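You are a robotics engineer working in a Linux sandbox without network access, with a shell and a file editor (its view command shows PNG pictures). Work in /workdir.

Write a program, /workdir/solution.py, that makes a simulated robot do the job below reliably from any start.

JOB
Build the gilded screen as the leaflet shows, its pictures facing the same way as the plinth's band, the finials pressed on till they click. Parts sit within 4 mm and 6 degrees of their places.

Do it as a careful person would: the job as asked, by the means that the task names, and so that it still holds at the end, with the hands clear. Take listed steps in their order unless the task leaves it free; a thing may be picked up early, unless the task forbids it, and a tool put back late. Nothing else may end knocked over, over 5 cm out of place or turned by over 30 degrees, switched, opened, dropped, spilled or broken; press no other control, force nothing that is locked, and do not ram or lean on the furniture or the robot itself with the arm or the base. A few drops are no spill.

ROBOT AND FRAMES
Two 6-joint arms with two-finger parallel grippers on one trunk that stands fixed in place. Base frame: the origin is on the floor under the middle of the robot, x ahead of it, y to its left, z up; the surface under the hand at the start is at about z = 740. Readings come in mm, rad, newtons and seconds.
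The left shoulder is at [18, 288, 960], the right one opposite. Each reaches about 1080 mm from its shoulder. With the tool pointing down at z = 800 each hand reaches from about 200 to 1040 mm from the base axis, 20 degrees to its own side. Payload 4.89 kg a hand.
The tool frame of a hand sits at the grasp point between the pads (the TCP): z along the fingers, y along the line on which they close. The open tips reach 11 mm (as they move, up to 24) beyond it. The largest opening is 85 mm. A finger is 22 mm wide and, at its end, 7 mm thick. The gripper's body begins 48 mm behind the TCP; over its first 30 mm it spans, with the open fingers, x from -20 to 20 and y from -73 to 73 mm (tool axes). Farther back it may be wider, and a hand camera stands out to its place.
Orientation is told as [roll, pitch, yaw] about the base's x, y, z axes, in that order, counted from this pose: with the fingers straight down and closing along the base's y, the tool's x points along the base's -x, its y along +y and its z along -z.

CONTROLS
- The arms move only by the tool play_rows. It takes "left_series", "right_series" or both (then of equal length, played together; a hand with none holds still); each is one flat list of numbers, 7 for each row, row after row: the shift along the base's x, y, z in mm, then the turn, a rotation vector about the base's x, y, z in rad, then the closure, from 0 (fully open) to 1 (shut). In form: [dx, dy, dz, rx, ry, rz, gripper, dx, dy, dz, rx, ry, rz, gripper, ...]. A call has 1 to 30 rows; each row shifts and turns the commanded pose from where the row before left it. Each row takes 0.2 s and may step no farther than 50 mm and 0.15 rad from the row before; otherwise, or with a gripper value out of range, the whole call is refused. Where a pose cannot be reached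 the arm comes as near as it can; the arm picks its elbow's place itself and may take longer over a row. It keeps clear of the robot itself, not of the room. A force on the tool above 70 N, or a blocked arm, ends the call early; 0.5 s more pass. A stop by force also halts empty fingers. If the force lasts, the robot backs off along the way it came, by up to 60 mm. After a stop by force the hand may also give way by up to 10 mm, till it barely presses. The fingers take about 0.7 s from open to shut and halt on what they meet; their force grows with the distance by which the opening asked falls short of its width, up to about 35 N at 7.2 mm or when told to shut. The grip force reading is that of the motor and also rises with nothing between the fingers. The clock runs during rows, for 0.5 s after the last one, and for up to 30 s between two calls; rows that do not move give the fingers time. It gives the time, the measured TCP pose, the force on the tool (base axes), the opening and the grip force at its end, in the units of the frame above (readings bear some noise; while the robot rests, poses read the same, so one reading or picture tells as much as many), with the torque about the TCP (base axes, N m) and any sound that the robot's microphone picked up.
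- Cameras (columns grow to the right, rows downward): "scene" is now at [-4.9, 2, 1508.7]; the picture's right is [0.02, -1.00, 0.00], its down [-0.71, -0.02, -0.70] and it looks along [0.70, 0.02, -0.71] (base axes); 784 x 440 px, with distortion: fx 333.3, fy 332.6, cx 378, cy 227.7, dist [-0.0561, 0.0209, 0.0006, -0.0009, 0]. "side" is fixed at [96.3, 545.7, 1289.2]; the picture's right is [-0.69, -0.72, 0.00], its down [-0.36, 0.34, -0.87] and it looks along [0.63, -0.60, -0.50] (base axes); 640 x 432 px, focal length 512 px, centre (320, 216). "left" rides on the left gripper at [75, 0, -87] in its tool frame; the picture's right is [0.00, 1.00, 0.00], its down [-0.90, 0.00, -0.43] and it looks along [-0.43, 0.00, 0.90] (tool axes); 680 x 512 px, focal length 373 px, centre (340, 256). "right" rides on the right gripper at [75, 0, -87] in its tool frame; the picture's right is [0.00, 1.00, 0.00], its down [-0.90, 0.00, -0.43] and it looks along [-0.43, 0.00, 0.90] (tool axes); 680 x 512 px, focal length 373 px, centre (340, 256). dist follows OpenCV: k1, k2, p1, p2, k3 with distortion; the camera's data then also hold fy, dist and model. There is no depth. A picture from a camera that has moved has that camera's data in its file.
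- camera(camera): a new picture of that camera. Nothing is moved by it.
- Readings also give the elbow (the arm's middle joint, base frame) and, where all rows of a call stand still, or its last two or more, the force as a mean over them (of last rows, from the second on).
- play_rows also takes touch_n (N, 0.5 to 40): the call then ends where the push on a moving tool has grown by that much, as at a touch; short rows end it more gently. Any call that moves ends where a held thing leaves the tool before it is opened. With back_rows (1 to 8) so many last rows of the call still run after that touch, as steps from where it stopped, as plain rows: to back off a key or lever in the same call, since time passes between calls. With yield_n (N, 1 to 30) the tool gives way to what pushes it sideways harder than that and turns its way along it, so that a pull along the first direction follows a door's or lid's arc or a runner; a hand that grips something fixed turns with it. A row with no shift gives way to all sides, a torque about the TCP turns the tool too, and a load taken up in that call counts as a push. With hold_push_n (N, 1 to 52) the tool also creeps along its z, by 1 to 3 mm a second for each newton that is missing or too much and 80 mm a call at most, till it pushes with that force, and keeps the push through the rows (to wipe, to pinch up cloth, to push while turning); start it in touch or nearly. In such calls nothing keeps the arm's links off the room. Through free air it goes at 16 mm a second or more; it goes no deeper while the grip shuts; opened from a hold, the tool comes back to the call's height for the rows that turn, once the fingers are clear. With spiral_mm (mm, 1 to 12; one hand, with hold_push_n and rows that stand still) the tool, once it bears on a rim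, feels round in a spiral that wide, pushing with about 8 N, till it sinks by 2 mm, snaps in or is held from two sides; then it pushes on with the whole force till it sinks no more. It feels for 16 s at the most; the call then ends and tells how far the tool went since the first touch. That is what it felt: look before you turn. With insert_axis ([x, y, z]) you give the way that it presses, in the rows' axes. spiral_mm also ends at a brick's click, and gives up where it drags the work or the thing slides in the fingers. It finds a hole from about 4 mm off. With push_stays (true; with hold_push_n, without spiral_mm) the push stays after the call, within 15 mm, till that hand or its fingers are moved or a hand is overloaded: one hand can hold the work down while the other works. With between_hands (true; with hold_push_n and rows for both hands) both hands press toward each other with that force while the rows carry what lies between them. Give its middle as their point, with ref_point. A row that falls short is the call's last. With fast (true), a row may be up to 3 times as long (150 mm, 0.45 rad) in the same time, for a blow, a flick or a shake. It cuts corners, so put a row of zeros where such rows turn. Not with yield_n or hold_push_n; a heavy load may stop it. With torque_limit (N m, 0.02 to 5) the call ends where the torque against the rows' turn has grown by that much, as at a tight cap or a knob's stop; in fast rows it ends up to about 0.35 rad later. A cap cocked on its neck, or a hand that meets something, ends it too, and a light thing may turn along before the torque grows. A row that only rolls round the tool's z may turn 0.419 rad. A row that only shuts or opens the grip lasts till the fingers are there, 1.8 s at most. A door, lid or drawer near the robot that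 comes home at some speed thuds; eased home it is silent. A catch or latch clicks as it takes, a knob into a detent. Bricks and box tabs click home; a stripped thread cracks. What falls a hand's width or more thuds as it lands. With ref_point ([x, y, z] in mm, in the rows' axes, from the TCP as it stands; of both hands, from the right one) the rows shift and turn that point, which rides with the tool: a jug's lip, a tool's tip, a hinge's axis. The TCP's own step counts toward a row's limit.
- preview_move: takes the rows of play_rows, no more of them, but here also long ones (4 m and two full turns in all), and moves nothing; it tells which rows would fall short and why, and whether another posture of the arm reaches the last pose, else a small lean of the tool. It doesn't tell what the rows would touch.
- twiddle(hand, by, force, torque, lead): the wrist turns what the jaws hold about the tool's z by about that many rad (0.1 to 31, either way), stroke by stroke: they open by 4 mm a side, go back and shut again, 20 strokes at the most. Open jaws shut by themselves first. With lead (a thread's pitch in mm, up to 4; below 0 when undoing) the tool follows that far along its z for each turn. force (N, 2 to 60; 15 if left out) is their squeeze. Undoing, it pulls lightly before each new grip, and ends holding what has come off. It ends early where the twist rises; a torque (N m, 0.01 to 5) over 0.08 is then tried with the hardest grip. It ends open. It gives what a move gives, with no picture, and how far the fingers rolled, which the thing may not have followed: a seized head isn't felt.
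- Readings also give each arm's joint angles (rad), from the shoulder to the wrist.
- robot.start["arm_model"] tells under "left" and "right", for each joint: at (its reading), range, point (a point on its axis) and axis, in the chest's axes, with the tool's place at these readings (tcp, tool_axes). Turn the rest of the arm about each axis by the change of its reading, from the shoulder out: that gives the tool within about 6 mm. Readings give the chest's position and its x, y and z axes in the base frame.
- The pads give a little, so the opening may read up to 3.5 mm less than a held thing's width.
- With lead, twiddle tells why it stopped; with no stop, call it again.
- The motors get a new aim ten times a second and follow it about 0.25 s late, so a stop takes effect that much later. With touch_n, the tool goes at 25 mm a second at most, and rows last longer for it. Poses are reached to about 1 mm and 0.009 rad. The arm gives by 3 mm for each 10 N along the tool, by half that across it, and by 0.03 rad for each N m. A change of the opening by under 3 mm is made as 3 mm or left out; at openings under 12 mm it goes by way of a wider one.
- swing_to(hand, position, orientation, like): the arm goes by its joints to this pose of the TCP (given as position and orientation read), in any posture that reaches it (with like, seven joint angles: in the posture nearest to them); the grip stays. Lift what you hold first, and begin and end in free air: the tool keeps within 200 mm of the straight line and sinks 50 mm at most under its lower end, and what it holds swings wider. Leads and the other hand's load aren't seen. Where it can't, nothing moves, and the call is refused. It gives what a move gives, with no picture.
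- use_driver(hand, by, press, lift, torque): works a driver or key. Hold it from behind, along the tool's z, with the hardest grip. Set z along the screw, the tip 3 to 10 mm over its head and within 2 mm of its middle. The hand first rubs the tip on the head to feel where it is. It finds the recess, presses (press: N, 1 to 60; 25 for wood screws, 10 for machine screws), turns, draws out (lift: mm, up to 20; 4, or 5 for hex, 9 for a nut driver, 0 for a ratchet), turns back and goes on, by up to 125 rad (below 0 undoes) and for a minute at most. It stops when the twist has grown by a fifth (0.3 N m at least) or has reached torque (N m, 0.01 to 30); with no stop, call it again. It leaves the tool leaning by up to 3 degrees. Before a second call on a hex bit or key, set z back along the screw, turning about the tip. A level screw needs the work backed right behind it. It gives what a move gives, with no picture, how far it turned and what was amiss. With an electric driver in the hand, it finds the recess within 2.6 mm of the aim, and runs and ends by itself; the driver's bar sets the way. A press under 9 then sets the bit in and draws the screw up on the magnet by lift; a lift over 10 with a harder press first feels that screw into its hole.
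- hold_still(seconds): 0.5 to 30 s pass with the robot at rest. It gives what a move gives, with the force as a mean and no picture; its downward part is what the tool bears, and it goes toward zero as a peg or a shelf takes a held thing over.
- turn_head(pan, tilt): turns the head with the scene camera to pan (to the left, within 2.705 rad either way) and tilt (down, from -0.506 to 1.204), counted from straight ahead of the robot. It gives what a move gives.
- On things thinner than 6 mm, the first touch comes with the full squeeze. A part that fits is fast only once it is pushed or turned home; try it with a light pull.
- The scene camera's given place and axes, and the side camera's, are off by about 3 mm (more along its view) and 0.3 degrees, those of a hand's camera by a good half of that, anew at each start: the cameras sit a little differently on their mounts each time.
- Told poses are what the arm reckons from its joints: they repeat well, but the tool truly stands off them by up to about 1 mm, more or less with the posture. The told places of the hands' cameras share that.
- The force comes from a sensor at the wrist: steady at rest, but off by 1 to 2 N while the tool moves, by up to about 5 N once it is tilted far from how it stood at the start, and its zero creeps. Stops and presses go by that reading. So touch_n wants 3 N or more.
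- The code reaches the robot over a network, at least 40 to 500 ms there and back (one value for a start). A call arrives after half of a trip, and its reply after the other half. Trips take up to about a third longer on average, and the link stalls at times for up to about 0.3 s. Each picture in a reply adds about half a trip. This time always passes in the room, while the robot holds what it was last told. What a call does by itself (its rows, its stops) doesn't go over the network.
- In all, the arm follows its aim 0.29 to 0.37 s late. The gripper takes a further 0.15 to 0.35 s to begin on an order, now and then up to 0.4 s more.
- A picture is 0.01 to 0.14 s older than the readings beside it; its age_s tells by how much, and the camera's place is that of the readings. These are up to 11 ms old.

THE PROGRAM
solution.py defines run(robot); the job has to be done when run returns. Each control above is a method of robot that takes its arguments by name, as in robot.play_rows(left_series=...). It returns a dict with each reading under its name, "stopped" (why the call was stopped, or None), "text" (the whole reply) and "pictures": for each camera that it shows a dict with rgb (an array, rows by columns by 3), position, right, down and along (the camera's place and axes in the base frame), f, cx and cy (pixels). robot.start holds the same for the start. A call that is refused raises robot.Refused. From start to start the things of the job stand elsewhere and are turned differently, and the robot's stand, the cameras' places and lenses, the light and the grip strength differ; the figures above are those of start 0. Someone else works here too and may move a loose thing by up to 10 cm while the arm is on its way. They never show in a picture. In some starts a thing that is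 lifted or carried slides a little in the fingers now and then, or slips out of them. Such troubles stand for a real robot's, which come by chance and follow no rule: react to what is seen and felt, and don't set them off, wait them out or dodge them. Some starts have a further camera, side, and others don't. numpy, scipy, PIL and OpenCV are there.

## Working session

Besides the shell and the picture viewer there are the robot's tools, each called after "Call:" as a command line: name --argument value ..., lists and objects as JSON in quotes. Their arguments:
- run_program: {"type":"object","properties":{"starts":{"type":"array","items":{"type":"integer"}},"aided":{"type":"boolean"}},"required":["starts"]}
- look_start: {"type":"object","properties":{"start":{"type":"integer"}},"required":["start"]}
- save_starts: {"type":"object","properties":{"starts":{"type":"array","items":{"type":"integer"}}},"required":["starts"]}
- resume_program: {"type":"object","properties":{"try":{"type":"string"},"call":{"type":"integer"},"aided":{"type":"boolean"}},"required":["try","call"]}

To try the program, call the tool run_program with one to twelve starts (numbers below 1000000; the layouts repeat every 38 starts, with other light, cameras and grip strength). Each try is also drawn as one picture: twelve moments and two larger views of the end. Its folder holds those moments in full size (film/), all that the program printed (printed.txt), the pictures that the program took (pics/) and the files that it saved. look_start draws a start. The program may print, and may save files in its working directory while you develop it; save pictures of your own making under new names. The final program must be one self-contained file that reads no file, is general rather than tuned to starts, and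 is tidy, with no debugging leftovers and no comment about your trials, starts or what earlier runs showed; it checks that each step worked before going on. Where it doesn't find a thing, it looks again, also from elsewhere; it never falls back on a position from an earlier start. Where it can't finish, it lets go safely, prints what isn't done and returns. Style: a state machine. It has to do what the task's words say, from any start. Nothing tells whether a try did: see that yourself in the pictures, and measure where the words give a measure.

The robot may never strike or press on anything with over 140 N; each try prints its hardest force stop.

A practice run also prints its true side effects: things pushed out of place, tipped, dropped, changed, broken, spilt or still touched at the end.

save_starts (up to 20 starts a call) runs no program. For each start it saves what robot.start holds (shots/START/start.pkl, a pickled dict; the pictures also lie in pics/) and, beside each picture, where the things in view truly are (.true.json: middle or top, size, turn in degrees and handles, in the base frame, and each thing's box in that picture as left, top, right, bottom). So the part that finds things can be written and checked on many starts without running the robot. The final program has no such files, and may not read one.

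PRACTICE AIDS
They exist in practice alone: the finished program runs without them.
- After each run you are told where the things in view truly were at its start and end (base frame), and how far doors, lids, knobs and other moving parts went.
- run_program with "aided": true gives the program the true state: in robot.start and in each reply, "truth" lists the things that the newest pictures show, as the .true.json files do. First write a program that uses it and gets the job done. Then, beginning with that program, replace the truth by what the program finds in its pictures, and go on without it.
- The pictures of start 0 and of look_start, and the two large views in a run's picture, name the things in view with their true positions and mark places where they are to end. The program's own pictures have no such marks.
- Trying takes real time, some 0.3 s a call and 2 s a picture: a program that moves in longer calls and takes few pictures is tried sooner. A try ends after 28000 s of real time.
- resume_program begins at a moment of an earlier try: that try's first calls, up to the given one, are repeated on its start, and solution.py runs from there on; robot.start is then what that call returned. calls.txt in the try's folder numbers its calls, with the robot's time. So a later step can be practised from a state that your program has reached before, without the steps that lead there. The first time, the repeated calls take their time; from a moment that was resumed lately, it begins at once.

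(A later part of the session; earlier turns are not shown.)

```bash
cd /workdir && cat src/e_view.py src/f_hand.py
```

```text
# ------------------------------------------------------------------ pictures

BINS = 12
SPREADS = (0, 1, 2, 3, 5)
CONTRAST = np.float32([1.2, 1.2, 1.0])
NEUTRAL = (0.08, 0.08, 4.8)

# Each paint by its gold, red and light, counted from those of the bare board.
PAINTS = {
    'gilt': lambda gold, red, light: (gold > 0.16) & (red > -0.22) & (red < 0.45),
    'pale': lambda gold, red, light: (gold > 0.05) & (red > -0.12) & (red < 0.16),
    'shiny': lambda gold, red, light: ((gold > 0.16) | (gold > 0.04) & (light > 0.2)) & (abs(red) < 0.3),
    'dark': lambda gold, red, light: (gold < -0.05) & (gold > -0.3) & (red > -0.06) & (light < 0.2),
    'green': lambda gold, red, light: (gold > 0.15) & (red < -0.2),
    'ruby': lambda gold, red, light: red > 0.25,
    'red': lambda gold, red, light: (gold < -0.15) & (red > 0.45),
    'blue': lambda gold, red, light: (gold < -0.17) & (red < 0.02)}


def sample(image, pixels):
    """Reads an image between its pixels; the last axis of pixels holds column and row."""
    flat = pixels.reshape(-1, 2).astype(np.float32) - 0.5
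    rows = len(flat) // 1024 + 1
    grid = np.resize(flat, (rows, 1024, 2))
    values = cv2.remap(image, grid, None, cv2.INTER_LINEAR, borderMode=cv2.BORDER_REPLICATE)
    return values.reshape(rows * 1024, -1)[:len(flat)].reshape(pixels.shape[:-1] + image.shape[2:])


class View:
    """One picture with its camera's pose and the boxes that stand in its way."""

    def __init__(self, picture, correction=np.eye(4), fingers=(), blockers=(), neutral=NEUTRAL):
        axes = np.stack([picture[name] for name in ('right', 'down', 'along')], 1)
        self.told = pose(picture['position'], Rotation.from_matrix(axes).as_matrix())
        self.camera, self.doubt = self.told @ correction, np.array([2, 2, 2, 0.004, 0.004, 0.005])
        self.focal = np.float32([picture['f'], picture.get('fy', picture['f'])])
        self.centre = np.float32([picture['cx'], picture['cy']])
        self.distortion = picture.get('dist')
        self.blockers = list(blockers)
        rgb = picture['rgb'].astype(np.float32)
        self.size = np.array(rgb.shape[1::-1])
        light = np.log(cv2.GaussianBlur(rgb.mean(2), (0, 0), 0.7) + 25)
        red, green, blue = cv2.split(np.log(cv2.GaussianBlur(rgb, (0, 0), 1.0) + 10))
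        self.tint = cv2.merge([green - blue - 0.9 * (red - green), red - green, light])
        self.neutral = neutral
        self.strengths = {}
        self.fingers = self.depths(fingers)

    def depths(self, boxes):
        """For every second pixel: how deep in the picture the nearest of the boxes lies."""
        grid = np.stack(np.meshgrid(*(np.arange(1, size + 1, 2) for size in self.size)), -1)
        rays = np.dstack([(grid - self.centre) / self.focal, np.ones(grid.shape[:2])]).astype(np.float32)
        depth = np.full(grid.shape[:2], np.inf, np.float32)
        for middle, half in boxes:
            camera = (inverse(middle) @ self.camera).astype(np.float32)
            ray = rays @ camera[:3, :3].T + 1e-9
            low, high = (-half - camera[:3, 3]) / ray, (half - camera[:3, 3]) / ray
            enter, leave = np.minimum(low, high).max(2), np.maximum(low, high).min(2)
            depth = np.where((0 < enter) & (enter < leave), np.minimum(depth, np.float32(enter + 0.3)), depth)
        return depth

    @property
    def eye(self):
        return self.camera[:3, 3]

    def lens(self, right, down, along):
        """The column and row at which a point appears, from its place in the camera's frame."""
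        scale = 1 / np.maximum(along, 1)
        if self.distortion is not None:
            square = np.minimum((right ** 2 + down ** 2) * scale ** 2, 4)
            scale = scale * (1 + self.distortion[0] * square + self.distortion[1] * square ** 2)
        return right * scale * self.focal[0] + self.centre[0], down * scale * self.focal[1] + self.centre[1]

    def pixels(self, points):
        return np.stack(self.lens(*points.T), 1)

    def project(self, points):
        return self.pixels(apply(inverse(self.camera), points))

    def inside(self, pixels, border=4):
        return ((pixels > border) & (pixels < self.size - border)).all(-1)

    def sees(self, points, blockers=()):
        local = apply(inverse(self.camera), points)
        pixels = self.pixels(local)
        seen = (local[:, 2] > 20) & self.inside(pixels)
        columns, rows = pixels[seen].astype(int).T
        seen[seen] = local[seen, 2] < self.fingers[rows // 2, columns // 2]
        seen[seen] = ~hidden(self.eye, points[seen], self.blockers + list(blockers))
        return seen

    def shows(self, paint, points):
        """Which of the points appear in this paint."""
        return PAINTS[paint](*(sample(self.tint, self.project(points)) - self.neutral).T)

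    def outline(self, shape, frame, blockers=(), every=1):
        """The visible edge points of a part, in its own frame, and their normals in the picture."""
        edges = shape.outline(apply(inverse(frame), self.eye), every)
        edges = edges[self.sees(apply(frame, edges[:, :3]), blockers)]
        points = apply(frame, edges[:, :3])
        run = self.project(points + edges[:, 3:] @ frame[:3, :3].T) - self.project(points)
        length = np.linalg.norm(run, axis=1)
        keep = length * np.linalg.norm(points - self.eye, axis=1) > 0.2 * self.focal[0]
        return edges[keep, :3], (run[:, ::-1] * (1, -1))[keep] / length[keep, None]

    def strength(self, spread):
        """For each direction and pixel: how clearly an edge lies within spread pixels (0 to 255).

        A map for a wide spread has half as many rows and columns.
        """
        if spread not in self.strengths:
            dx = cv2.Sobel(self.tint * CONTRAST, cv2.CV_32F, 1, 0, scale=1 / 8)
            dy = cv2.Sobel(self.tint * CONTRAST, cv2.CV_32F, 0, 1, scale=1 / 8)
            xx, xy, yy = (cv2.GaussianBlur(v.sum(2), (0, 0), 0.6) for v in (dx * dx, dx * dy, dy * dy))
            maps = []
            for angle in np.arange(BINS) * np.pi / BINS:
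                cos, sin = np.float32(np.cos(angle)), np.float32(np.sin(angle))
                across = np.maximum(cos * cos * xx + 2 * cos * sin * xy + sin * sin * yy, 0)
                edge = np.maximum(np.sqrt(across) - 1.5 * np.sqrt(np.abs(xx + yy - across)), 0) ** 2
                edge = edge / (edge + 0.035 ** 2)
                if spread:
                    edge = cv2.GaussianBlur(cv2.dilate(edge, np.ones((2 * spread + 1,) * 2)),
                                            (0, 0), 0.6 * spread)
                if spread > 1:
                    edge = cv2.resize(edge, None, fx=0.5, fy=0.5, interpolation=cv2.INTER_AREA)
                maps.append(np.pad(np.uint8(255 * edge[1:-1, 1:-1]), 1))
            self.strengths[spread] = np.stack(maps)
        return self.strengths[spread]

    def score(self, points, normals, shifts, spread):
        """For each shift of some edge points: how many of them lie within spread mm of an edge."""
        if not len(points):
            return np.zeros(len(shifts))
        local = np.float32(apply(inverse(self.camera), points).T)
        pixels = spread * self.focal[0] / local[2].mean()
        strength = self.strength(min(SPREADS, key=lambda size: abs(size - pixels)))
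        bins = np.round(np.arctan2(normals[:, 1], normals[:, 0]) * BINS / np.pi).astype(np.int32) % BINS
        seen = self.lens(*(local[:, None] + np.float32(shifts @ self.camera[:3, :3]).T[..., None]))
        _, height, width = strength.shape
        columns, rows = (np.clip(place * np.float32(width / self.size[0]), 0, size - 1).astype(np.int32)
                         for place, size in zip(seen, (width, height)))
        return strength.take((bins * height + rows) * width + columns).sum(1, np.int32) / 255

    def nearest_edges(self, pixels, normals, reach):
        """Along each normal: the offset to the likeliest edge, and how clear it is (0 to 1)."""
        offsets = np.arange(-reach - 1.5, reach + 1.6, 0.5)
        spots = pixels[:, None] + offsets[None, :, None] * normals[:, None]
        along = (normals[:, ::-1] * (1, -1))[:, None]
        profile = sum(sample(self.tint, spots + side * along) for side in (-1, 0, 1)) * CONTRAST / 3
        slope = np.linalg.norm(profile[:, 4:] - profile[:, :-4], axis=2) / 2
        left, middle, right = slope[:, :-2], slope[:, 1:-1], slope[:, 2:]
        offsets = offsets[3:-3]
        clear = middle ** 2 / (middle ** 2 + 0.03 ** 2) * ((middle >= left) & (middle > right))
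        best = (clear * np.exp(-0.5 * (offsets / reach) ** 2)).argmax(1)
        rows = np.arange(len(best))
        bend = np.minimum((left - 2 * middle + right)[rows, best], -1e-6)
        fine = np.clip(0.25 * (left - right)[rows, best] / bend, -0.25, 0.25)
        return offsets[best] + fine, clear[rows, best]


def nudge(change):
    """A small pose from a shift and a rotation vector."""
    return pose(change[:3], change[3:])


def adjust(terms, sigma, reaches):
    """Least squares on edges, near zero by sigma.

    Each term is (view, shape, blockers, relative), where relative(unknowns) is the pose of the
    shape in the frame of the view's camera. Returns the unknowns and each term's matched and
    expected number of edge points.
    """
    sigma = np.asarray(sigma, float)
    unknowns = np.zeros(len(sigma))
    for reach in reaches:
        rows, misses, weights, matches = [], [], [], []
        for view, shape, blockers, relative in terms:
            frame = relative(unknowns)
            points, normals = view.outline(shape, view.camera @ frame, blockers)
            if not len(points):
                matches.append((0.0, 0))
                continue
            pixels = view.pixels(apply(frame, points))
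            miss, clear = view.nearest_edges(pixels, normals, reach)
            moved = [view.pixels(apply(relative(unknowns + step), points))
                     for step in np.diag(sigma * 1e-3)]
            rows.append(((np.array(moved) - pixels) * normals).sum(2).T * 1e3)
            misses.append(miss)
            weights.append(clear)
            matches.append((float((clear * np.exp(-0.5 * (miss / 0.8) ** 2)).sum()), len(points)))
        if rows:
            rows, misses, weights = np.vstack(rows), np.concatenate(misses), np.concatenate(weights)
            step = np.zeros(len(sigma))
            for _ in range(4):
                robust = weights / (1 + ((misses - rows @ step) / (0.4 * reach)) ** 2) ** 2 * 2 / reach
                normal = (rows.T * robust) @ rows + np.eye(len(sigma))
                step = np.linalg.solve(normal, (rows.T * robust) @ misses - unknowns / sigma)
            unknowns = unknowns + step * sigma
    return unknowns, np.array(matches)


def refine(shape, frame, views, sigma, blockers=(), axes=np.eye(4), centre=(0, 0, 0),
           reaches=(3, 3, 2, 2, 1.5, 1.5)):
    """Fits a part's pose to pictures; returns the pose and the share of its edges that match.

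    sigma bounds the shifts along and turns about the given axes (the base's by default).
    """
    pivot = pose(apply(frame, centre), axes[:3, :3])
    rest = inverse(pivot) @ frame
    terms = [(view, shape, in_sight(view.eye, pivot[:3, 3], shape.reach, blockers),
              lambda change, seen=inverse(view.camera) @ pivot: seen @ nudge(change) @ rest)
             for view in views]
    change, matches = adjust(terms, sigma, reaches)
    return pivot @ nudge(change) @ rest, matches[:, 0].sum() / (matches[:, 1].sum() + 5)


def scan(shape, frames, shifts, views, spread, blockers=(), most=200, pull=0.0):
    """Tries each pose with each shift; returns (score, pose) of its best shift, best first.

    Each mm of shift costs pull, which settles what the pictures leave open.
    """
    found, traced = [], None
    in_way = [in_sight(view.eye, frames[0][:3, 3], shape.reach, blockers) for view in views]
    for frame in frames:
        if traced is None or np.abs(frame - traced)[:3, :3].max() > 0.17:
            traced, outlines = frame, [view.outline(shape, frame, solids, 1 + len(shape.edges) // most)
                                       for view, solids in zip(views, in_way)]
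        total = sum(view.score(apply(frame, points), normals, shifts, spread)
                    for view, (points, normals) in zip(views, outlines))
        total = total / (5 + sum(len(points) for points, _ in outlines)) - pull * np.linalg.norm(shifts, axis=1)
        found.append((total.max(), shifted(frame, shifts[total.argmax()])))
    return sorted(found, key=lambda entry: -entry[0])


# ------------------------------------------------------------------ moving a hand

# The clearance kept by each box of a hand: palm, fingers, wrist with camera, arm.
MARGINS = np.array([4] + [0.8, 2, 3, 3] * 2 + [4] * 3 + [15] * 5)
# How far a hand stands back before it takes a part, how far once it is clear, and how much it opens to let go.
STANDOFF, CLEAR, RELEASE = 35.0, 70.0, 9.0
# How far from the tool's axis a camera has its target, clear of the fingers.
AIM = 0.25
SIGHTS = np.array([heading(turn) * np.cos(dip) - Z * np.sin(dip)
                   for dip in (0.3, 0.55, 0.75, 0.98, 1.2, 1.45) for turn in np.arange(24) * np.pi / 12])
# How near the two grippers may come to each other.
HAND_GAP = 5.0
# The motors' aim moves in whole mm and in turns of this size.
TURN_STEP = np.radians(0.5)


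class Trouble(Exception):
    """A step did not go as planned; the job looks again and makes a new plan."""


def back(tool, distance):
    return tool @ pose(-distance * Z)


def raised(frame, height):
    return shifted(frame, height * Z)


def apart(first, second):
    """How far two poses are from each other, with a turn counted as a way."""
    return norm(first[:3, 3] - second[:3, 3]) + 100 * norm(turn_between(first, second))


def on_grid(start, goal):
    """The pose nearest to a goal that whole steps of the motors' aim lead to."""
    turn = np.round(turn_between(start, goal) / TURN_STEP) * TURN_STEP
    return pose(start[:3, 3] + np.round(goal[:3, 3] - start[:3, 3]), pose(turn=turn)[:3, :3] @ start[:3, :3])


class Link:
    """Calls the robot's controls and keeps its newest readings."""

    def __init__(self, robot):
        self.robot = robot
        self.readings = dict(robot.start)
        self.heard = []

    def call(self, control, **arguments):
        try:
            reply = getattr(self.robot, control)(**arguments)
        except self.robot.Refused as refusal:
            raise Trouble(f'{control} was refused: {refusal}') from refusal
        self.readings.update(reply)
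        self.heard.append(str(reply.get('heard')))
        return reply

    def clicked(self):
        return any('snap' in sound or 'click' in sound for sound in self.heard)


class Hand:
    """One arm with its gripper, its camera and the part that it holds."""

    def __init__(self, side, link):
        self.side, self.link = side, link
        start = link.readings
        self.arm = Arm(np.add(start['arm_model'][side]['point'][0], start['chest position']))
        self.home = facing((440, np.sign(self.arm.base[1]) * 590, 1100), -Z, Y)
        self.parked = self.boxes(self.home, WIDEST)
        self.asked = WIDEST
        self.tried = []
        self.correction, self.neutral = np.eye(4), NEUTRAL
        self.part, self.grip = None, None
        self.other = None

    def reading(self, name):
        return np.array(self.link.readings[f'{self.side}_{name}'], float)

    @property
    def tool(self):
        turn = Rotation.from_euler('xyz', self.reading('orientation')).as_matrix()
        return pose(self.reading('position'), turn * (-1, 1, -1))

    @property
    def opening(self):
        return float(np.clip(self.reading('width'), 0, WIDEST))

    def boxes(self, tool, opening):
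        return gripper_boxes(tool, opening) + self.arm.boxes(tool)

    def load(self, tool):
        return placed(tool @ self.grip, self.part.kind.shape.hull) if self.part else []

    def body(self):
        """Boxes round the arm and its load as they stand."""
        return self.boxes(self.tool, self.opening) + self.load(self.tool)

    def room(self, tool, opening, obstacles):
        """About how many mm the hand has to spare at a pose; below 0 where it can't stand.

        The other arm's home is always kept free.
        """
        spare = self.arm.spare(tool)
        if spare < 0:
            return spare
        return min(spare / 2, (gaps(self.boxes(tool, opening), obstacles + self.other.parked) - MARGINS).min())

    def stretch(self, tool):
        """The cost of a pose near the end of the arm's reach; it has to be reached from above, too."""
        spare = self.arm.spare(raised(tool, 30))
        return 1.5 * max(1 - spare / 30, 0) if spare >= 0 else np.inf

    def wariness(self, tool):
        """The cost of a grasp for being like those that this hand has tried in vain."""
        return sum(2.5 * np.exp(-apart(tool, tried) / 60) for tried in self.tried)

    def least_room(self, tools, opening, obstacles):
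        least = np.inf
        for tool in tools:
            least = min(least, self.room(tool, opening, obstacles))
            if least < 0:
                break
        return least

    def calibrate(self):
        """Finds how the camera sits off its told place, from the open finger pads in its picture."""
        view, pads, tool = View(self.picture()), pad_marks(self.opening), self.tool
        right, down, along = view.told[:3, :3].T
        found = scan(pads, [tool], lattice((right, 6, 0.5), (down, 6, 0.5), (along, 9, 1)), [view], 0.27)[0][1]
        rough = pose(view.told[:3, :3].T @ (tool[:3, 3] - found[:3, 3]))
        change, _ = adjust([(view, pads, (), lambda x: inverse(view.told @ rough @ nudge(x)) @ tool)],
                           [3, 3, 3, 0.002, 0.002, 0.002], (3, 3, 2, 2, 1.5, 1.5))
        self.correction = rough @ nudge(change)

    def picture(self):
        return self.link.call('camera', camera=self.side)['pictures'][self.side]

    def look(self):
        blockers = self.other.boxes(self.other.tool, self.other.opening)
        return View(self.picture(), self.correction, placed(self.tool, finger_boxes(self.opening)),
                    blockers, self.neutral)

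    def play(self, poses, **options):
        """Moves through poses, one to a row, and comes to rest; returns the last reply."""
        poses = [self.tool] + poses + (poses[-1:] or [self.tool])
        rows = [[*(b[:3, 3] - a[:3, 3]), *turn_between(a, b), 1 - self.asked / WIDEST]
                for a, b in zip(poses, poses[1:])]
        for batch in np.array_split(rows, 1 + (len(rows) - 1) // 30):
            reply = self.link.call('play_rows', **{f'{self.side}_series': batch.ravel().tolist()}, **options)
            if self.part and self.opening < 4:
                name, self.part = self.part.kind.name, None
                raise Trouble(f'the {name} slipped out of the {self.side} hand')
            if reply['stopped']:
                break
        return reply

    def move(self, *goals, step=40.0, **options):
        """Goes straight from goal to goal through free air."""
        for goal in goals:
            reply = self.play(self.arm.path(self.tool, on_grid(self.tool, goal), step), **options)
            if reply['stopped'] or apart(self.tool, goal) > 15:
                raise Trouble(f'the {self.side} hand fell short of its goal: {reply["stopped"]}')

    def aim(self, goal):
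        """Brings the sole of the held part to where a goal has it, leaning a little if that helps."""
        sole = apply(self.grip, self.part.kind.sole)

        def offsets(tool):
            return apply(goal, sole) - apply(tool, sole)

        def miss(tool):
            return np.linalg.norm(offsets(tool) * (1, 1, 0.2), axis=1).max() + 15 * norm(turn_between(tool, goal))

        for _ in range(3):
            leans = lattice((X, TURN_STEP, TURN_STEP), (Y, TURN_STEP, TURN_STEP))
            turned = [pose(turn=lean) @ on_grid(self.tool, goal) for lean in leans]
            best = min((on_grid(self.tool, shifted(tool, offsets(tool).mean(0))) for tool in turned), key=miss)
            if miss(self.tool) < miss(best) + 0.3:
                break
            self.move(best, step=4, touch_n=8)

    def feel(self, goal, force, step=4.0):
        """Goes toward a pose till the push has grown by force; returns how many mm are left."""
        self.play(self.arm.path(self.tool, on_grid(self.tool, goal), step, 0.04), touch_n=force)
        return norm(self.tool[:3, 3] - goal[:3, 3])

    def open_to(self, opening):
        self.asked = float(np.clip(opening, 0, WIDEST))
        self.play([self.tool])

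    def seize(self, part, grasp):
        """Moves in on a part by touch and shuts the fingers on it."""
        tool = part.pose @ grasp.tool
        self.move(back(tool, STANDOFF), step=8)
        if self.feel(tool, 5, step=3) > 2.5:
            raise Trouble(f'the fingers met something beside the {part.kind.name}')
        self.open_to(0)
        if abs(self.opening - grasp.width) > 3.5:
            raise Trouble(f'the fingers closed to {self.opening:.0f} mm instead of {grasp.width:.0f} mm')
        self.part, self.grip = part, inverse(grasp.tool)

    def regrip(self, held):
        """Notes the pose at which the held part is seen; how a finial is rolled doesn't matter."""
        if self.part.kind is FINIAL:
            held = facing(held[:3, 3], held[:3, 2], (self.tool @ self.grip)[:3, 1])
        self.grip = inverse(self.tool) @ held
        return held

    def let_go(self, width=None):
        """Opens a little wider than the part is, and draws back along the fingers as far as the arm allows."""
        self.part = None
        self.open_to((width or self.opening) + RELEASE)
        way = (back(self.tool, far) for far in np.linspace(0, CLEAR, 6)[1:])
        self.play(list(itertools.takewhile(lambda tool: self.arm.spare(tool) > -10, way)))

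    def goes(self, goal, obstacles, roomy=False):
        """Goes to a pose round the obstacles and the other arm; tells whether there was a way.

        Unless a roomy way is asked for, a narrow one is gone slowly and by touch.
        """
        if apart(self.tool, goal) < 1:
            return True
        if self.room(goal, self.opening, self.other.body()) < 0:
            return False
        router = Router(self, goal, obstacles + self.other.body())
        chain = router.plain(0.1)
        if chain:
            self.move(*chain)
        elif not roomy:
            chain = router.plain(0.02) or router.winding(0.02) or router.plain(0) or router.winding(0)
            self.move(*chain or [], step=15, touch_n=12)
        return bool(chain)

    def spread(self, opening, obstacles):
        """Sets the empty fingers to an opening, at the nearest place where they have room for that."""
        if abs(opening - self.asked) < 1:
            return
        widths, others = np.linspace(self.opening, opening, 4), obstacles + self.other.body()
        places = (self.tool, back(self.tool, 50), raised(self.tool, 80), raised(self.tool, 160))
        self.travel(next((place for place in places if all(self.room(place, width, others) > 2 for width in widths)),
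                         self.home), obstacles)
        self.open_to(opening)

    def travel(self, goal, obstacles, opening=None):
        """Goes to a pose round the obstacles, with an opening; the other arm makes way where it has to."""
        if opening is not None:
            self.spread(opening, obstacles)
        if not self.goes(goal, obstacles):
            if self.other.part or apart(self.other.tool, self.other.home) < 20:
                raise Trouble(f'no free way for the {self.side} hand')
            if not (self.other.goes(self.other.home, obstacles) and self.goes(goal, obstacles)):
                raise Trouble(f'the other arm bars the way of the {self.side} hand')

    def viewpoints(self, target, distance, obstacles, cost, like):
        """Free poses that show a target from different sides, as (cost, pose), the best first.

        cost(eye) rates a place of the camera; the wrist is turned much as in the pose like.
        """
        eyes = target - distance * SIGHTS
        prices, waiting, given = [cost(eye) for eye in eyes], [], []
        for index in np.argsort(prices):
            waiting.sort(key=lambda entry: entry[0])
            while waiting and waiting[0][0] <= prices[index]:
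                total, tool = waiting.pop(0)
                if (all(apart(tool, other) > 100 for other in given)
                        and all(self.room(tool, opening, obstacles) > 12 for opening in (WIDEST, 40))):
                    given.append(tool)
                    yield total, tool
            level = facing(eyes[index], SIGHTS[index], np.cross(Z, SIGHTS[index]))
            for roll in np.arange(8) * np.pi / 4:
                tool = level @ spin(Z, roll) @ spin(Y, AIM) @ pose(-CAMERA)
                waiting.append((prices[index] + 0.1 * abs(self.arm.twist(tool) - self.arm.twist(like)), tool))

    def visit(self, viewpoints, obstacles):
        """Goes with open fingers to the first of some viewpoints that it can get to; tells whether it did."""
        self.spread(WIDEST, obstacles)
        return any(self.goes(tool, obstacles, roomy=True) for _, tool in itertools.islice(viewpoints, 4))


class Router:
    """Finds a chain of straight moves that takes a hand to a goal.

    The way keeps 10 mm clear; near an end that has less, the clearance grows by widening for each mm.
    """

    def __init__(self, hand, goal, obstacles):
        self.hand, self.obstacles, self.known = hand, obstacles, {}
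        self.start, self.goal, self.opening = hand.tool, goal, hand.opening
        self.ends = [(tool, min(self.room(tool), 2) - 1) for tool in (self.start, goal)]

    def room(self, tool):
        room, load = self.hand.room(tool, self.opening, self.obstacles), self.hand.load(tool)
        return min(room, gaps(load, self.obstacles).min()) if load else room

    def is_free(self, first, second, widening):
        key = first.tobytes(), second.tobytes(), widening
            self.known[key] = all(
                self.room(tool) >= min([10] + [least + widening * apart(tool, end) for end, least in self.ends])
                for tool in self.hand.arm.path(first, second, 15, 0.07))

    def escapes(self, tool, widening):
        """Short chains that lead from a pose toward free air."""
        homeward = unit((self.hand.arm.base - tool[:3, 3]) * (1, 1, 0))
        chains = [[tool]]
        for way in (Z, -tool[:3, 2], unit(Z + homeward), unit(Z - X)):
            steps = (shifted(tool, far * way) for far in (40, 90, 150, 220))
            chains += [[tool, step] for step in
                       itertools.takewhile(lambda step: self.is_free(tool, step, widening), steps)]
        return chains

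    def plain(self, widening):
        """The shortest free chain by way of escapes and a place in mid-air, or None."""
        halfway = self.hand.arm.path(self.start, self.goal, 20)
        halfway = halfway[len(halfway) // 2]
        middles = [[], [self.hand.home]] + [[pose((x, halfway[1, 3], z), halfway[:3, :3])]
                                            for x, z in ((480, 1000), (480, 1120), (620, 1080))]
        chains = [out + middle + into[::-1] for out, middle, into in itertools.product(
            self.escapes(self.start, widening), middles, self.escapes(self.goal, widening))]
        chains.sort(key=lambda chain: sum(30 + apart(a, b) for a, b in zip(chain, chain[1:])))
        return next((chain[1:] for chain in chains
                     if all(self.is_free(a, b, widening) for a, b in zip(chain, chain[1:]))), None)

    def winding(self, widening):
        """A free chain found by growing random branches from both ends till they meet, or None."""
        chance, trees = np.random.default_rng(0), ([[self.start]], [[self.goal]])
        for turn in range(600):
            own, other = trees[turn % 2], trees[1 - turn % 2]
            chain = max((own[index] for index in chance.integers(len(own), size=3)), key=lambda chain: chain[-1][2, 3])
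            size = chance.uniform(0.2, 1)
            step = shifted(chain[-1], size * chance.normal((0, 0, 40), 30)) @ pose(turn=size * chance.normal(0, 0.2, 3))
            if self.is_free(chain[-1], step, widening):
                own.append(chain + [step])
                nearest = min(other, key=lambda rival: apart(rival[-1], step))
                if self.is_free(step, nearest[-1], widening):
                    return (own[-1] + nearest[::-1] if turn % 2 == 0 else nearest + own[-1][::-1])[1:]
        return None
```

```bash
cd /workdir && cat src/g_scene.py
```

```text
# ------------------------------------------------------------------ finding things

def find_plinth(view):
    """Where a picture from afar most likely shows the plinth, and how well it matches there."""
    cells = np.array([650, 0, 740 - TABLE_TOP]) + lattice((X, 350, 5), (Y, 500, 5))
    cells = cells[view.sees(cells)]
    view.neutral = (0.08, 0.08, np.median(view.tint[..., 2]) + 0.2)
    share = np.mean([view.shows('dark', cells + shift) for shift in lattice((X, 25, 25), (Y, 25, 25))], 0)
    guesses = []
    for tile in tiles(cells[share > 0.4], 120):
        frames = [pose(tile.mean(0), yaw * Z) for yaw in np.arange(-1.56, 1.57, 0.06)]
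        guesses.append(scan(PLINTH, frames, tile - tile.mean(0), [view], 3)[0][1])
    fits = [refine(PLINTH, guess, [view], [8, 8, 1, 1e-3, 1e-3, 0.05]) for guess in guesses]
    return max(fits, key=lambda fit: fit[1], default=(None, 0))


def inward(points, support):
    """How far points lie within the outline of an upright box, seen from above."""
    middle, half = support
    return (half - np.abs(points - middle[:3, 3]))[..., :2].min(-1)


def tiles(points, size):
    """The points, sorted into squares."""
    _, labels = np.unique(np.floor(points[:, :2] / size), axis=0, return_inverse=True)
    return [points[labels.ravel() == label] for label in range(labels.max(initial=-1) + 1)]


def best_views(views, shape, frame, solids, most):
    """The views that show the most of a shape."""
    points = apply(frame, np.vstack([corners(shape.hull), shape.hull[0][0][:3, 3]]))
    middle = points.mean(0)
    worth = [view.sees(points, solids).mean() ** 2 / norm(middle - view.eye) for view in views]
    return [views[i] for i in np.argsort(worth)[::-1][:most] if worth[i] > 0.2 * max(worth)]


def paint_share(kind, frame, views, solids, unseen=1):
    """The share of a part's painted faces that the views show in the right paint, if they show any."""
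    right = seen = 0
    for view, (paint, points, normal) in itertools.product(views, kind.paints):
        points = apply(frame, points)
        keep = view.sees(points, solids)
        if normal is not None:
            keep &= unit(view.eye - points) @ (frame[:3, :3] @ normal) > 0.2
        if keep.any():
            right, seen = right + view.shows(paint, points[keep]).sum(), seen + keep.sum()
    return right / seen if seen else unseen


def convincing(kind, quality, paint):
    """Whether edges and paint together show a part; a small one matches by chance more easily."""
    return paint > 0.15 and quality > 0.32 + 3 / kind.radius + 0.45 * max(0.7 - paint, 0)


def close_in(kind, shape, frame, views, solids, sigma, axes, steps):
    """Scans for a part round a pose with ever finer steps, up to twice sigma along and about the axes."""
    extent = 2 * np.array(sigma, float)
    levers, axes = kind.levers(frame, axes), axes[:3, :3].T
    for step in steps:
        shifts = lattice(*((axis, most, step) for axis, most in zip(axes, extent)))
        turns = [0 * X] + [side * size * axis for axis, lever, most in zip(axes, levers, extent[3:])
                           for size in np.arange(1, most * lever / step + 0.3) * step / lever for side in (-1, 1)]
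        frames = [about(frame, kind.centre, turn) for turn in turns]
        found = scan(shape, frames, shifts, views, 0.6 * step, solids, pull=0.003)
        frame = max(found, key=lambda entry: entry[0] - 0.05 * norm(turn_between(frame, entry[1])))[1]
        extent = np.minimum(extent, np.r_[[1.2 * step] * 3, 2.2 * step / levers])
    return frame


def polish(kind, shape, frame, views, solids, sigma, axes=UPRIGHT):
    """The best fit of a part within about twice sigma of a pose, and the share of its edges that match."""
    centre = apply(frame, kind.centre)
    step = 2.2 * np.mean([norm(view.eye - centre) / view.focal[0] for view in views])
    starts = [frame] + [close_in(kind, shape, frame, views, solids, sigma, axes, steps)
                        for steps in ((step, step), (2 * step, 1.5 * step, step))]
    fits = [refine(shape, start, views, sigma, solids, axes, kind.centre) for start in starts]
    return max(fits, key=lambda fit: fit[1] - 0.4 * norm(turn_between(frame, fit[0])[:2]))


def best_polish(kind, frame, views, solids, sigmas, axes):
    """Fits a part within narrower and wider bounds; a fit farther off has to match better."""
    fits = [polish(kind, kind.shape, frame, views, solids, sigma, axes) for sigma in sigmas]
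    return max(fits, key=lambda fit: fit[1] - min(0.01 * kind.moved(frame, fit[0]), 0.08))


def fit_resting(part, views, solids, level, upright, may_lean=True):
    """Fits a part that rests somewhere; it is taken to lean only if that matches clearly better."""
    kind, shape, frame = part.kind, part.shape, part.pose
    sigma, up = kind.sigma(frame, level, upright), max(frame[:3, :3].T, key=lambda axis: abs(axis[2]))
    tilt = np.cross(up, Z) * np.sign(up[2])
    flat, quality = frame, -1
    if kind is not FINIAL and norm(tilt) < 0.2:
        flat, quality = polish(kind, shape, about(frame, kind.centre, tilt), views, solids,
                               sigma * (1, 1, 1, 0.03, 0.03, 1))
    if not may_lean:
        return flat, quality
    leaning, match = polish(kind, shape, frame, views, solids, sigma)
    return (leaning, match) if match > quality + 0.08 else (flat, quality)


def triangulate(rivals, views, solids, reach):
    """The rival that the last view shows best, and the views shifted by the few mm by which they miss it."""
    frame, _ = max((fit_resting(rival, views[-1:], solids, reach, 3) for rival in rivals), key=lambda fit: fit[1])
    part = Part(rivals[0].kind, frame, rivals[0].holder)
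    frames = [fit_resting(part, [view], solids, 4, 4)[0] for view in views[:-1]] + [frame]
    centres = [apply(frame, part.kind.centre) for frame in frames]
    sights = [unit(centre - view.eye) for centre, view in zip(centres, views)]
    across = [np.eye(3) - np.outer(sight, sight) for sight in sights]
    depth = (sum(sights[-1] @ flat @ (centre - centres[-1]) for flat, centre in zip(across, centres))
             / (sights[-1] @ sum(across) @ sights[-1] + 0.02))
    part, views = Part(part.kind, shifted(frames[-1], depth * sights[-1]), part.holder), list(map(copy.copy, views))
    for view, flat, centre in zip(views, across, centres):
        miss = flat @ (part.centre - centre)
        if norm(miss) < 6:
            view.camera = shifted(view.camera, miss)
    return part, views


def fit_each(part, views, solids, level, upright):
    """Fits a resting part; returns how well the worst view matches, and the pose as the last view has it."""
    frame, _ = fit_resting(part, views, solids, level, upright)
    frames, matches = zip(*(refine(part.shape, frame, [view], [0.7] * 3 + [1e-3] * 3, solids, reaches=(3, 2, 1.5))
                            for view in views))
    return min(matches), frames[-1]


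class Body:
    """A shape at a pose in a joint fit; sigma bounds how it may move about its pivot."""

    def __init__(self, shape, frame, blockers, sigma, pivot=None):
        self.shape, self.frame, self.blockers, self.sigma = shape, frame, blockers, sigma
        self.pivot = frame if pivot is None else pivot

    def moved(self, change):
        return self.pivot @ nudge(change) @ inverse(self.pivot) @ self.frame


def lock_on(view, bodies):
    """Shifts a camera across its view till the bodies' outlines lie on the picture's edges.

    Tells whether the picture shows enough of them for that; if not, the camera stays.
    A far shift has to match clearly better than a near one.
    """
    right, down = view.camera[:3, :2].T
    shifts, total = lattice((right, 27, 0.75), (down, 27, 0.75)), 0
    for body in bodies:
        points, normals = view.outline(body.shape, body.frame, body.blockers)
        total = total + view.score(apply(body.frame, points), normals, shifts, 0.6)
    total = total * np.interp(np.linalg.norm(shifts, axis=1), (9, 13), (1, 0.75))
    best = shifts[total.argmax()]
    locked = total.max() > total[np.linalg.norm(shifts - best, axis=1) > 3].max() + 15
    if locked:
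        view.camera = shifted(view.camera, -best)
    return locked


def fit_together(views, bodies):
    """Fits cameras and bodies to each other; returns the bodies' poses and how well each matches."""
    count = len(bodies)
    terms = [(view, body.shape, in_sight(view.eye, body.frame[:3, 3], body.shape.reach, body.blockers),
              lambda change, b=b, v=v: inverse(views[v].camera @ nudge(change[6 * (count + v):][:6]))
              @ bodies[b].moved(change[6 * b:][:6]))
             for b, body in enumerate(bodies) for v, view in enumerate(views)]
    sigma = [body.sigma for body in bodies] + [view.doubt for view in views]
    change, matches = adjust(terms, np.ravel(sigma), (3, 3, 2, 2, 1.5, 1.5))
    change, matches = change.reshape(-1, 6), matches.reshape(count, -1, 2).sum(1)
    for view, step in zip(views, change[count:]):
        view.camera = view.camera @ nudge(step)
    return [body.moved(step) for body, step in zip(bodies, change)], matches[:, 0] / (matches[:, 1] + 5)


class Part:
    """A loose part: where it was last seen, in what holder, and how well it matched."""

    def __init__(self, kind, frame, holder=(), quality=0.0):
        self.kind, self.pose, self.holder, self.quality = kind, frame, list(holder), quality

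    @property
    def shape(self):
        return self.kind.shape.within(self.holder)

    @property
    def hull(self):
        return placed(self.pose, self.kind.shape.hull)

    @property
    def centre(self):
        return apply(self.pose, self.kind.centre)


class Scene:
    """The jig with its slots, holders and leaflet, and the loose parts that are not in a hand."""

    def __init__(self, jig):
        self.jig, self.seen_from = jig, UPRIGHT
        self.steps = leaflet_steps()
        self.holders = []
        self.leaflet = placed(jig, [box((0, 110), (-330, 330), (0, 320), pose((135, 0, TABLE_TOP), 0.4 * Y))])
        self.parts = []

    def built(self, *kinds):
        """The filled slots, of these kinds or of all."""
        return [slot for step in self.steps for slot in step if slot.filled and (slot.kind in kinds or not kinds)]

    def next_slots(self):
        """The empty slots of the first step that is not complete."""
        empty = ([slot for slot in step if not slot.filled] for step in self.steps)
        return next(filter(None, empty), [])

    def solids(self, *without, holders=True):
        """Boxes round all that stands on the board or the table, except for some parts or slots."""
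        return (placed(self.jig, PLINTH.cores) + (self.holders if holders else [])
                + [solid for part in self.parts if part not in without for solid in part.hull]
                + [solid for slot in self.built() if slot not in without
                   for solid in placed(self.jig @ slot.seat, slot.kind.shape.hull)])

    def obstacles(self, *without):
        return self.solids(*without) + placed(self.jig, [BOARD, TABLE] + CLUTTER) + self.leaflet

    def ground(self, middle=(-40, 40, 0), reach=(260, 520)):
        """Points on which a part may rest: on the table, the board or the plinth."""
        flat = np.array(middle) * (1, 1, 0) + lattice((X, reach[0], 3), (Y, reach[1], 3))
        layers, free = [], np.ones(len(flat), bool)
        for height, support in ((0, PLINTH.hull[0]), (BOARD_TOP, BOARD), (TABLE_TOP, TABLE)):
            layers.append(flat[free & (inward(flat, support) > -3)] + height * Z)
            free &= inward(flat, support) < 3
        points = apply(self.jig, np.vstack(layers))
        return points[distance_to(points + 20 * Z, self.leaflet) > -3]

    def heights(self, part):
        """How high the points of a part lie over the table, the board or the plinth."""
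        points = apply(inverse(self.jig) @ part.pose, part.kind.shape.points)
        floor = np.full(len(points), TABLE_TOP)
        for height, support in ((BOARD_TOP, BOARD), (0, PLINTH.hull[0])):
            floor[inward(points, support) > 2] = height
        return points[:, 2] - floor

    def sunk(self, part):
        """How deep a part seems to reach into the table, the board or the plinth."""
        points = apply(inverse(self.jig) @ part.pose, part.kind.shape.points)
        return -distance_to(points, [TABLE, BOARD, PLINTH.hull[0]]).min()

    def settled(self, part):
        """The part's pose, cleared of the few mm by which it seems to float above or sink into its support."""
        heights = [height for height in self.heights(part) if abs(height) < 4]
        return part.pose if part.holder else raised(part.pose, -min(heights, default=0))

    def free_spots(self):
        """Places on the board in front of the plinth, the freest first."""
        points = apply(self.jig, spots((-110, 0, BOARD_TOP), (X, 20, 20), (Y, 320, 40)))
        freedom = np.minimum(distance_to(points, self.solids()), 70) - 0.02 * np.abs(points[:, 1])
        return points[np.argsort(-freedom)]

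    def find_jig(self, views):
        """Fits the plinth to pictures from nearby; tells whether they show it."""
        frames = [self.jig @ spin(Z, yaw) for yaw in np.arange(-4, 5) * 0.02]
        solids = self.solids()[len(PLINTH.cores):]
        frame = scan(PLINTH, frames, lattice((X, 24, 2), (Y, 24, 2)), views, 1.6, solids)[0][1]
        frame, quality = refine(PLINTH, frame, views, [3, 3, 3, 1e-4, 1e-4, 0.02], solids)
        if quality > 0.3:
            self.move_jig(frame)
            self.seen_from = UPRIGHT
        return quality > 0.3

    def move_jig(self, frame):
        """Notes the jig's pose; where the board has been pushed, what rests on it has gone along."""
        if apart(self.jig, frame) > 6:
            way = frame @ inverse(self.jig)
            for part in self.parts:
                if inward(apply(inverse(self.jig), part.centre), BOARD) > 0:
                    part.pose = way @ part.pose
            self.holders = placed(way, self.holders)
        self.jig = frame

    def board_tint(self, views, default):
        """The colour in which these views show the bare board."""
        board = apply(self.jig, spots((-110, 0, BOARD_TOP), (X, 40, 10), (Y, 380, 10)))
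        tints = [tint for view in views for tint in sample(view.tint, view.project(board))[view.sees(board)]]
        return np.median(tints, 0) if len(tints) > 50 else default

    def find_leaflet(self, views):
        frames = [self.jig @ pose((170, 0, TABLE_TOP + 7), yaw * Z) @ spin(Y, lean)
                  for yaw in np.arange(-5, 6) * 0.04 for lean in (0.42, 0.5, 0.58)]
        shifts = lattice((self.jig[:3, 0], 50, 5), (self.jig[:3, 1], 140, 4))
        frame = scan(LEAFLET, frames, shifts, views, 5, self.solids())[0][1]
        frame, quality = refine(LEAFLET, frame, views, [10, 10, 5, 0.01, 0.1, 0.05], reaches=(8, 6, 4, 3, 2))
        if quality > 0.35:
            self.leaflet = placed(frame, LEAFLET.hull)

    def guesses(self, kind, rest, views, ground):
        """Rough poses wherever the views show the telling paint, the likeliest first."""
        solids = self.solids(holders=not rest.holder) + self.leaflet
        points = ground + rest.key_height * Z
        votes = np.array([view.shows(rest.paint, points) & view.sees(points) for view in views])
        points, votes = points[votes.any(0)], votes[:, votes.any(0)]
        seen = np.array([view.sees(points, solids) for view in views])
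        points = points[(votes & seen).sum(0) > 0.35 * seen.sum(0)]
        shape = kind.shape.within(rest.holder)
        reach = np.hypot(*apply(rest.frame, corners(shape.hull))[:, :2].T).max()
        yaws = np.linspace(-np.pi, np.pi, int(reach * 0.8) + 1, endpoint=False)
        if rest.holder:
            # The holders stand square to the plinth.
            yaws = turn_between(UPRIGHT, self.jig)[2] + np.arange(4) * QUARTER
        found = []
        for tile in tiles(points, 45):
            if len(tile) > 2:
                middle = tile.mean(0)
                frames = [pose(middle, yaw * Z) @ rest.frame for yaw in yaws]
                near = best_views(views, shape, frames[0], solids, 3)
                best = scan(shape, frames, tile - middle, near, 2.5, solids, 100)[:8]
                found += itertools.islice(((score, frame) for score, frame in best if score > 0.45
                                           and paint_share(kind, frame, near, solids, unseen=rest.fallen) >= 0.5), 2)
        return [frame for _, frame in sorted(found, key=lambda guess: -guess[0])]

    def missing(self, kind):
        return kind.count - len(self.built(kind)) - sum(part.kind is kind for part in self.parts)

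    def search(self, kind, rests, views, ground):
        """Adds the missing parts of a kind, as far as the views show them resting in one of these ways."""
        wanted, fits = self.missing(kind), []
        for rest in rests:
            solids, tried = self.solids(holders=not rest.holder), []
            for frame in self.guesses(kind, rest, views, ground):
                if len(tried) > 3 + 3 * wanted:
                    break
                part, near = Part(kind, frame, rest.holder), best_views(views, kind.shape, frame, solids, 4)
                if (near and sum(norm(part.centre - other) < 12 for other in tried) < 2
                        and gaps(part.hull[:1], solids).min() > -8):
                    tried.append(part.centre)
                    part.pose, part.quality = fit_resting(part, near, solids, 2.5, 2, may_lean=not rest.holder)
                    paint = paint_share(kind, part.pose, near, solids, unseen=rest.fallen)
                    if (paint > 0.45 and convincing(kind, part.quality - rest.doubt, paint)
                            and self.sunk(part) < (5 if rest.fallen else 12)):
                        rough = scan(part.shape, [part.pose], lattice(), near, 2, solids)[0][0]
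                        fits.append((part.quality + rough + 0.5 * paint, part))
        for _, part in sorted(fits, key=lambda fit: -fit[0]):
            if self.missing(kind) and gaps(part.hull[:1], self.solids(holders=not part.holder)).min() > -3.5:
                self.parts.append(part)
                for holder in placed(part.pose, part.holder):
                    self.holders = [old for old in self.holders if gaps([old], [holder])[0] > -8] + [holder]

    def take_stock(self, views, ground, thorough=True):
        """Forgets parts that have gone; looks for the missing ones as they usually rest, if thorough also as fallen."""
        for part in list(self.parts):
            near = best_views(views, part.kind.shape, part.pose, self.solids(part), 3)
            if (len(near) > 1 and np.linalg.norm(ground - part.centre, axis=1).min() < part.kind.radius + 30
                    and not self.follow(part, near[::-1], 1.5, 1)):
                self.parts.remove(part)
        for fallen, kind in itertools.product((False, False, True)[:2 + thorough], KINDS):
            if self.missing(kind):
                self.search(kind, [rest for rest in kind.rests if rest.fallen == fallen], views, ground)

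    def follow(self, part, views, level, upright):
        """Fits a loose part anew, as the last view has it; tells whether each view shows it there."""
        kind = part.kind
        solids = [solid for solid in self.solids(part) if distance_to(part.centre[None], [solid])[0] > 0]
        rivals = [Part(kind, frame, part.holder) for frame in kind.lookalikes(part.pose)]
        fits = [fit_each(rival, views, solids, level, upright) for rival in rivals]
        if max(quality for quality, _ in fits) < 0.55:
            fits.append(fit_each(*triangulate(rivals, views, solids, 2 + 2 * level), solids, 1.2, 1.2))
        fits = [(quality, paint_share(kind, frame, views, solids), frame) for quality, frame in fits]
        part.quality, paint, frame = max(fits, key=lambda fit: fit[0] + 0.5 * fit[1])
        if not convincing(kind, part.quality + 0.04, paint):
            return False
        part.pose = frame
        return True

    def measure(self, views, slot, frame, sigmas, tool=None):
        """Fits the cameras, the screen's frame and one part near its slot together.

        The part is in the fingers if the pose of a tool is given. All is then taken to be where the
        first view shows it; where that one doesn't show the screen, it goes by what its camera last
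        saw. Returns the part's pose, the pose that its anchors leave for it, and the share of its
        edges that match.
        """
        kind, told = slot.kind, views[0].camera
        others = [other for other in self.built(POST, BEAM) if other is not slot]
        hull, solids = placed(frame, kind.shape.hull), self.solids(slot)
        bodies = [Body(PLINTH, self.jig, solids[len(PLINTH.cores):] + hull, [1e-4] * 6)]
        bodies += [Body(other.kind.shape, self.jig @ other.seat, self.solids(slot, other) + hull,
                        [0.5, 0.5, 0.2, 0.003, 0.003, 2 / other.kind.shape.hull[0][1][1] ** 2]) for other in others]
        for view in views[1:]:
            before = view.eye
            if not lock_on(view, bodies):
                views = views[:1]
            elif norm(view.eye - before) > 7:
                views[0].camera, self.seen_from = shifted(told, view.eye - before), UPRIGHT
        if lock_on(views[0], bodies):
            self.seen_from = told
        elif apart(told, self.seen_from) < 100:
            views[0].doubt *= 0.15
        fit_together(views, bodies)
        frame, axes = (frame, UPRIGHT) if tool is None else (views[0].camera @ inverse(told) @ frame, tool)
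        frame, _ = best_polish(kind, frame, views, solids, sigmas, axes)
        bodies.append(Body(kind.shape, frame, solids, sigmas[0], pose(apply(frame, kind.centre), axes[:3, :3])))
        frames, quality = fit_together(views, bodies)
        joint = apply(self.jig, slot.joint)
        offsets = [apply(frames[1 + others.index(other)] @ inverse(self.jig @ other.seat), joint) - joint
                   for other in slot.anchors]
        seat = shifted(self.jig @ slot.seat, np.mean(offsets or [0 * X], 0) * (1, 1, 0))
        drift = told @ inverse(views[0].camera)
        level = pose(apply(drift, joint), turn_between(UPRIGHT, drift) * Z) @ pose(-joint)
        self.move_jig(raised(level @ self.jig, -level[2, 3]))
        for view in views:
            view.camera = level @ view.camera
        return level @ frames[-1], level @ seat, quality[-1]
```

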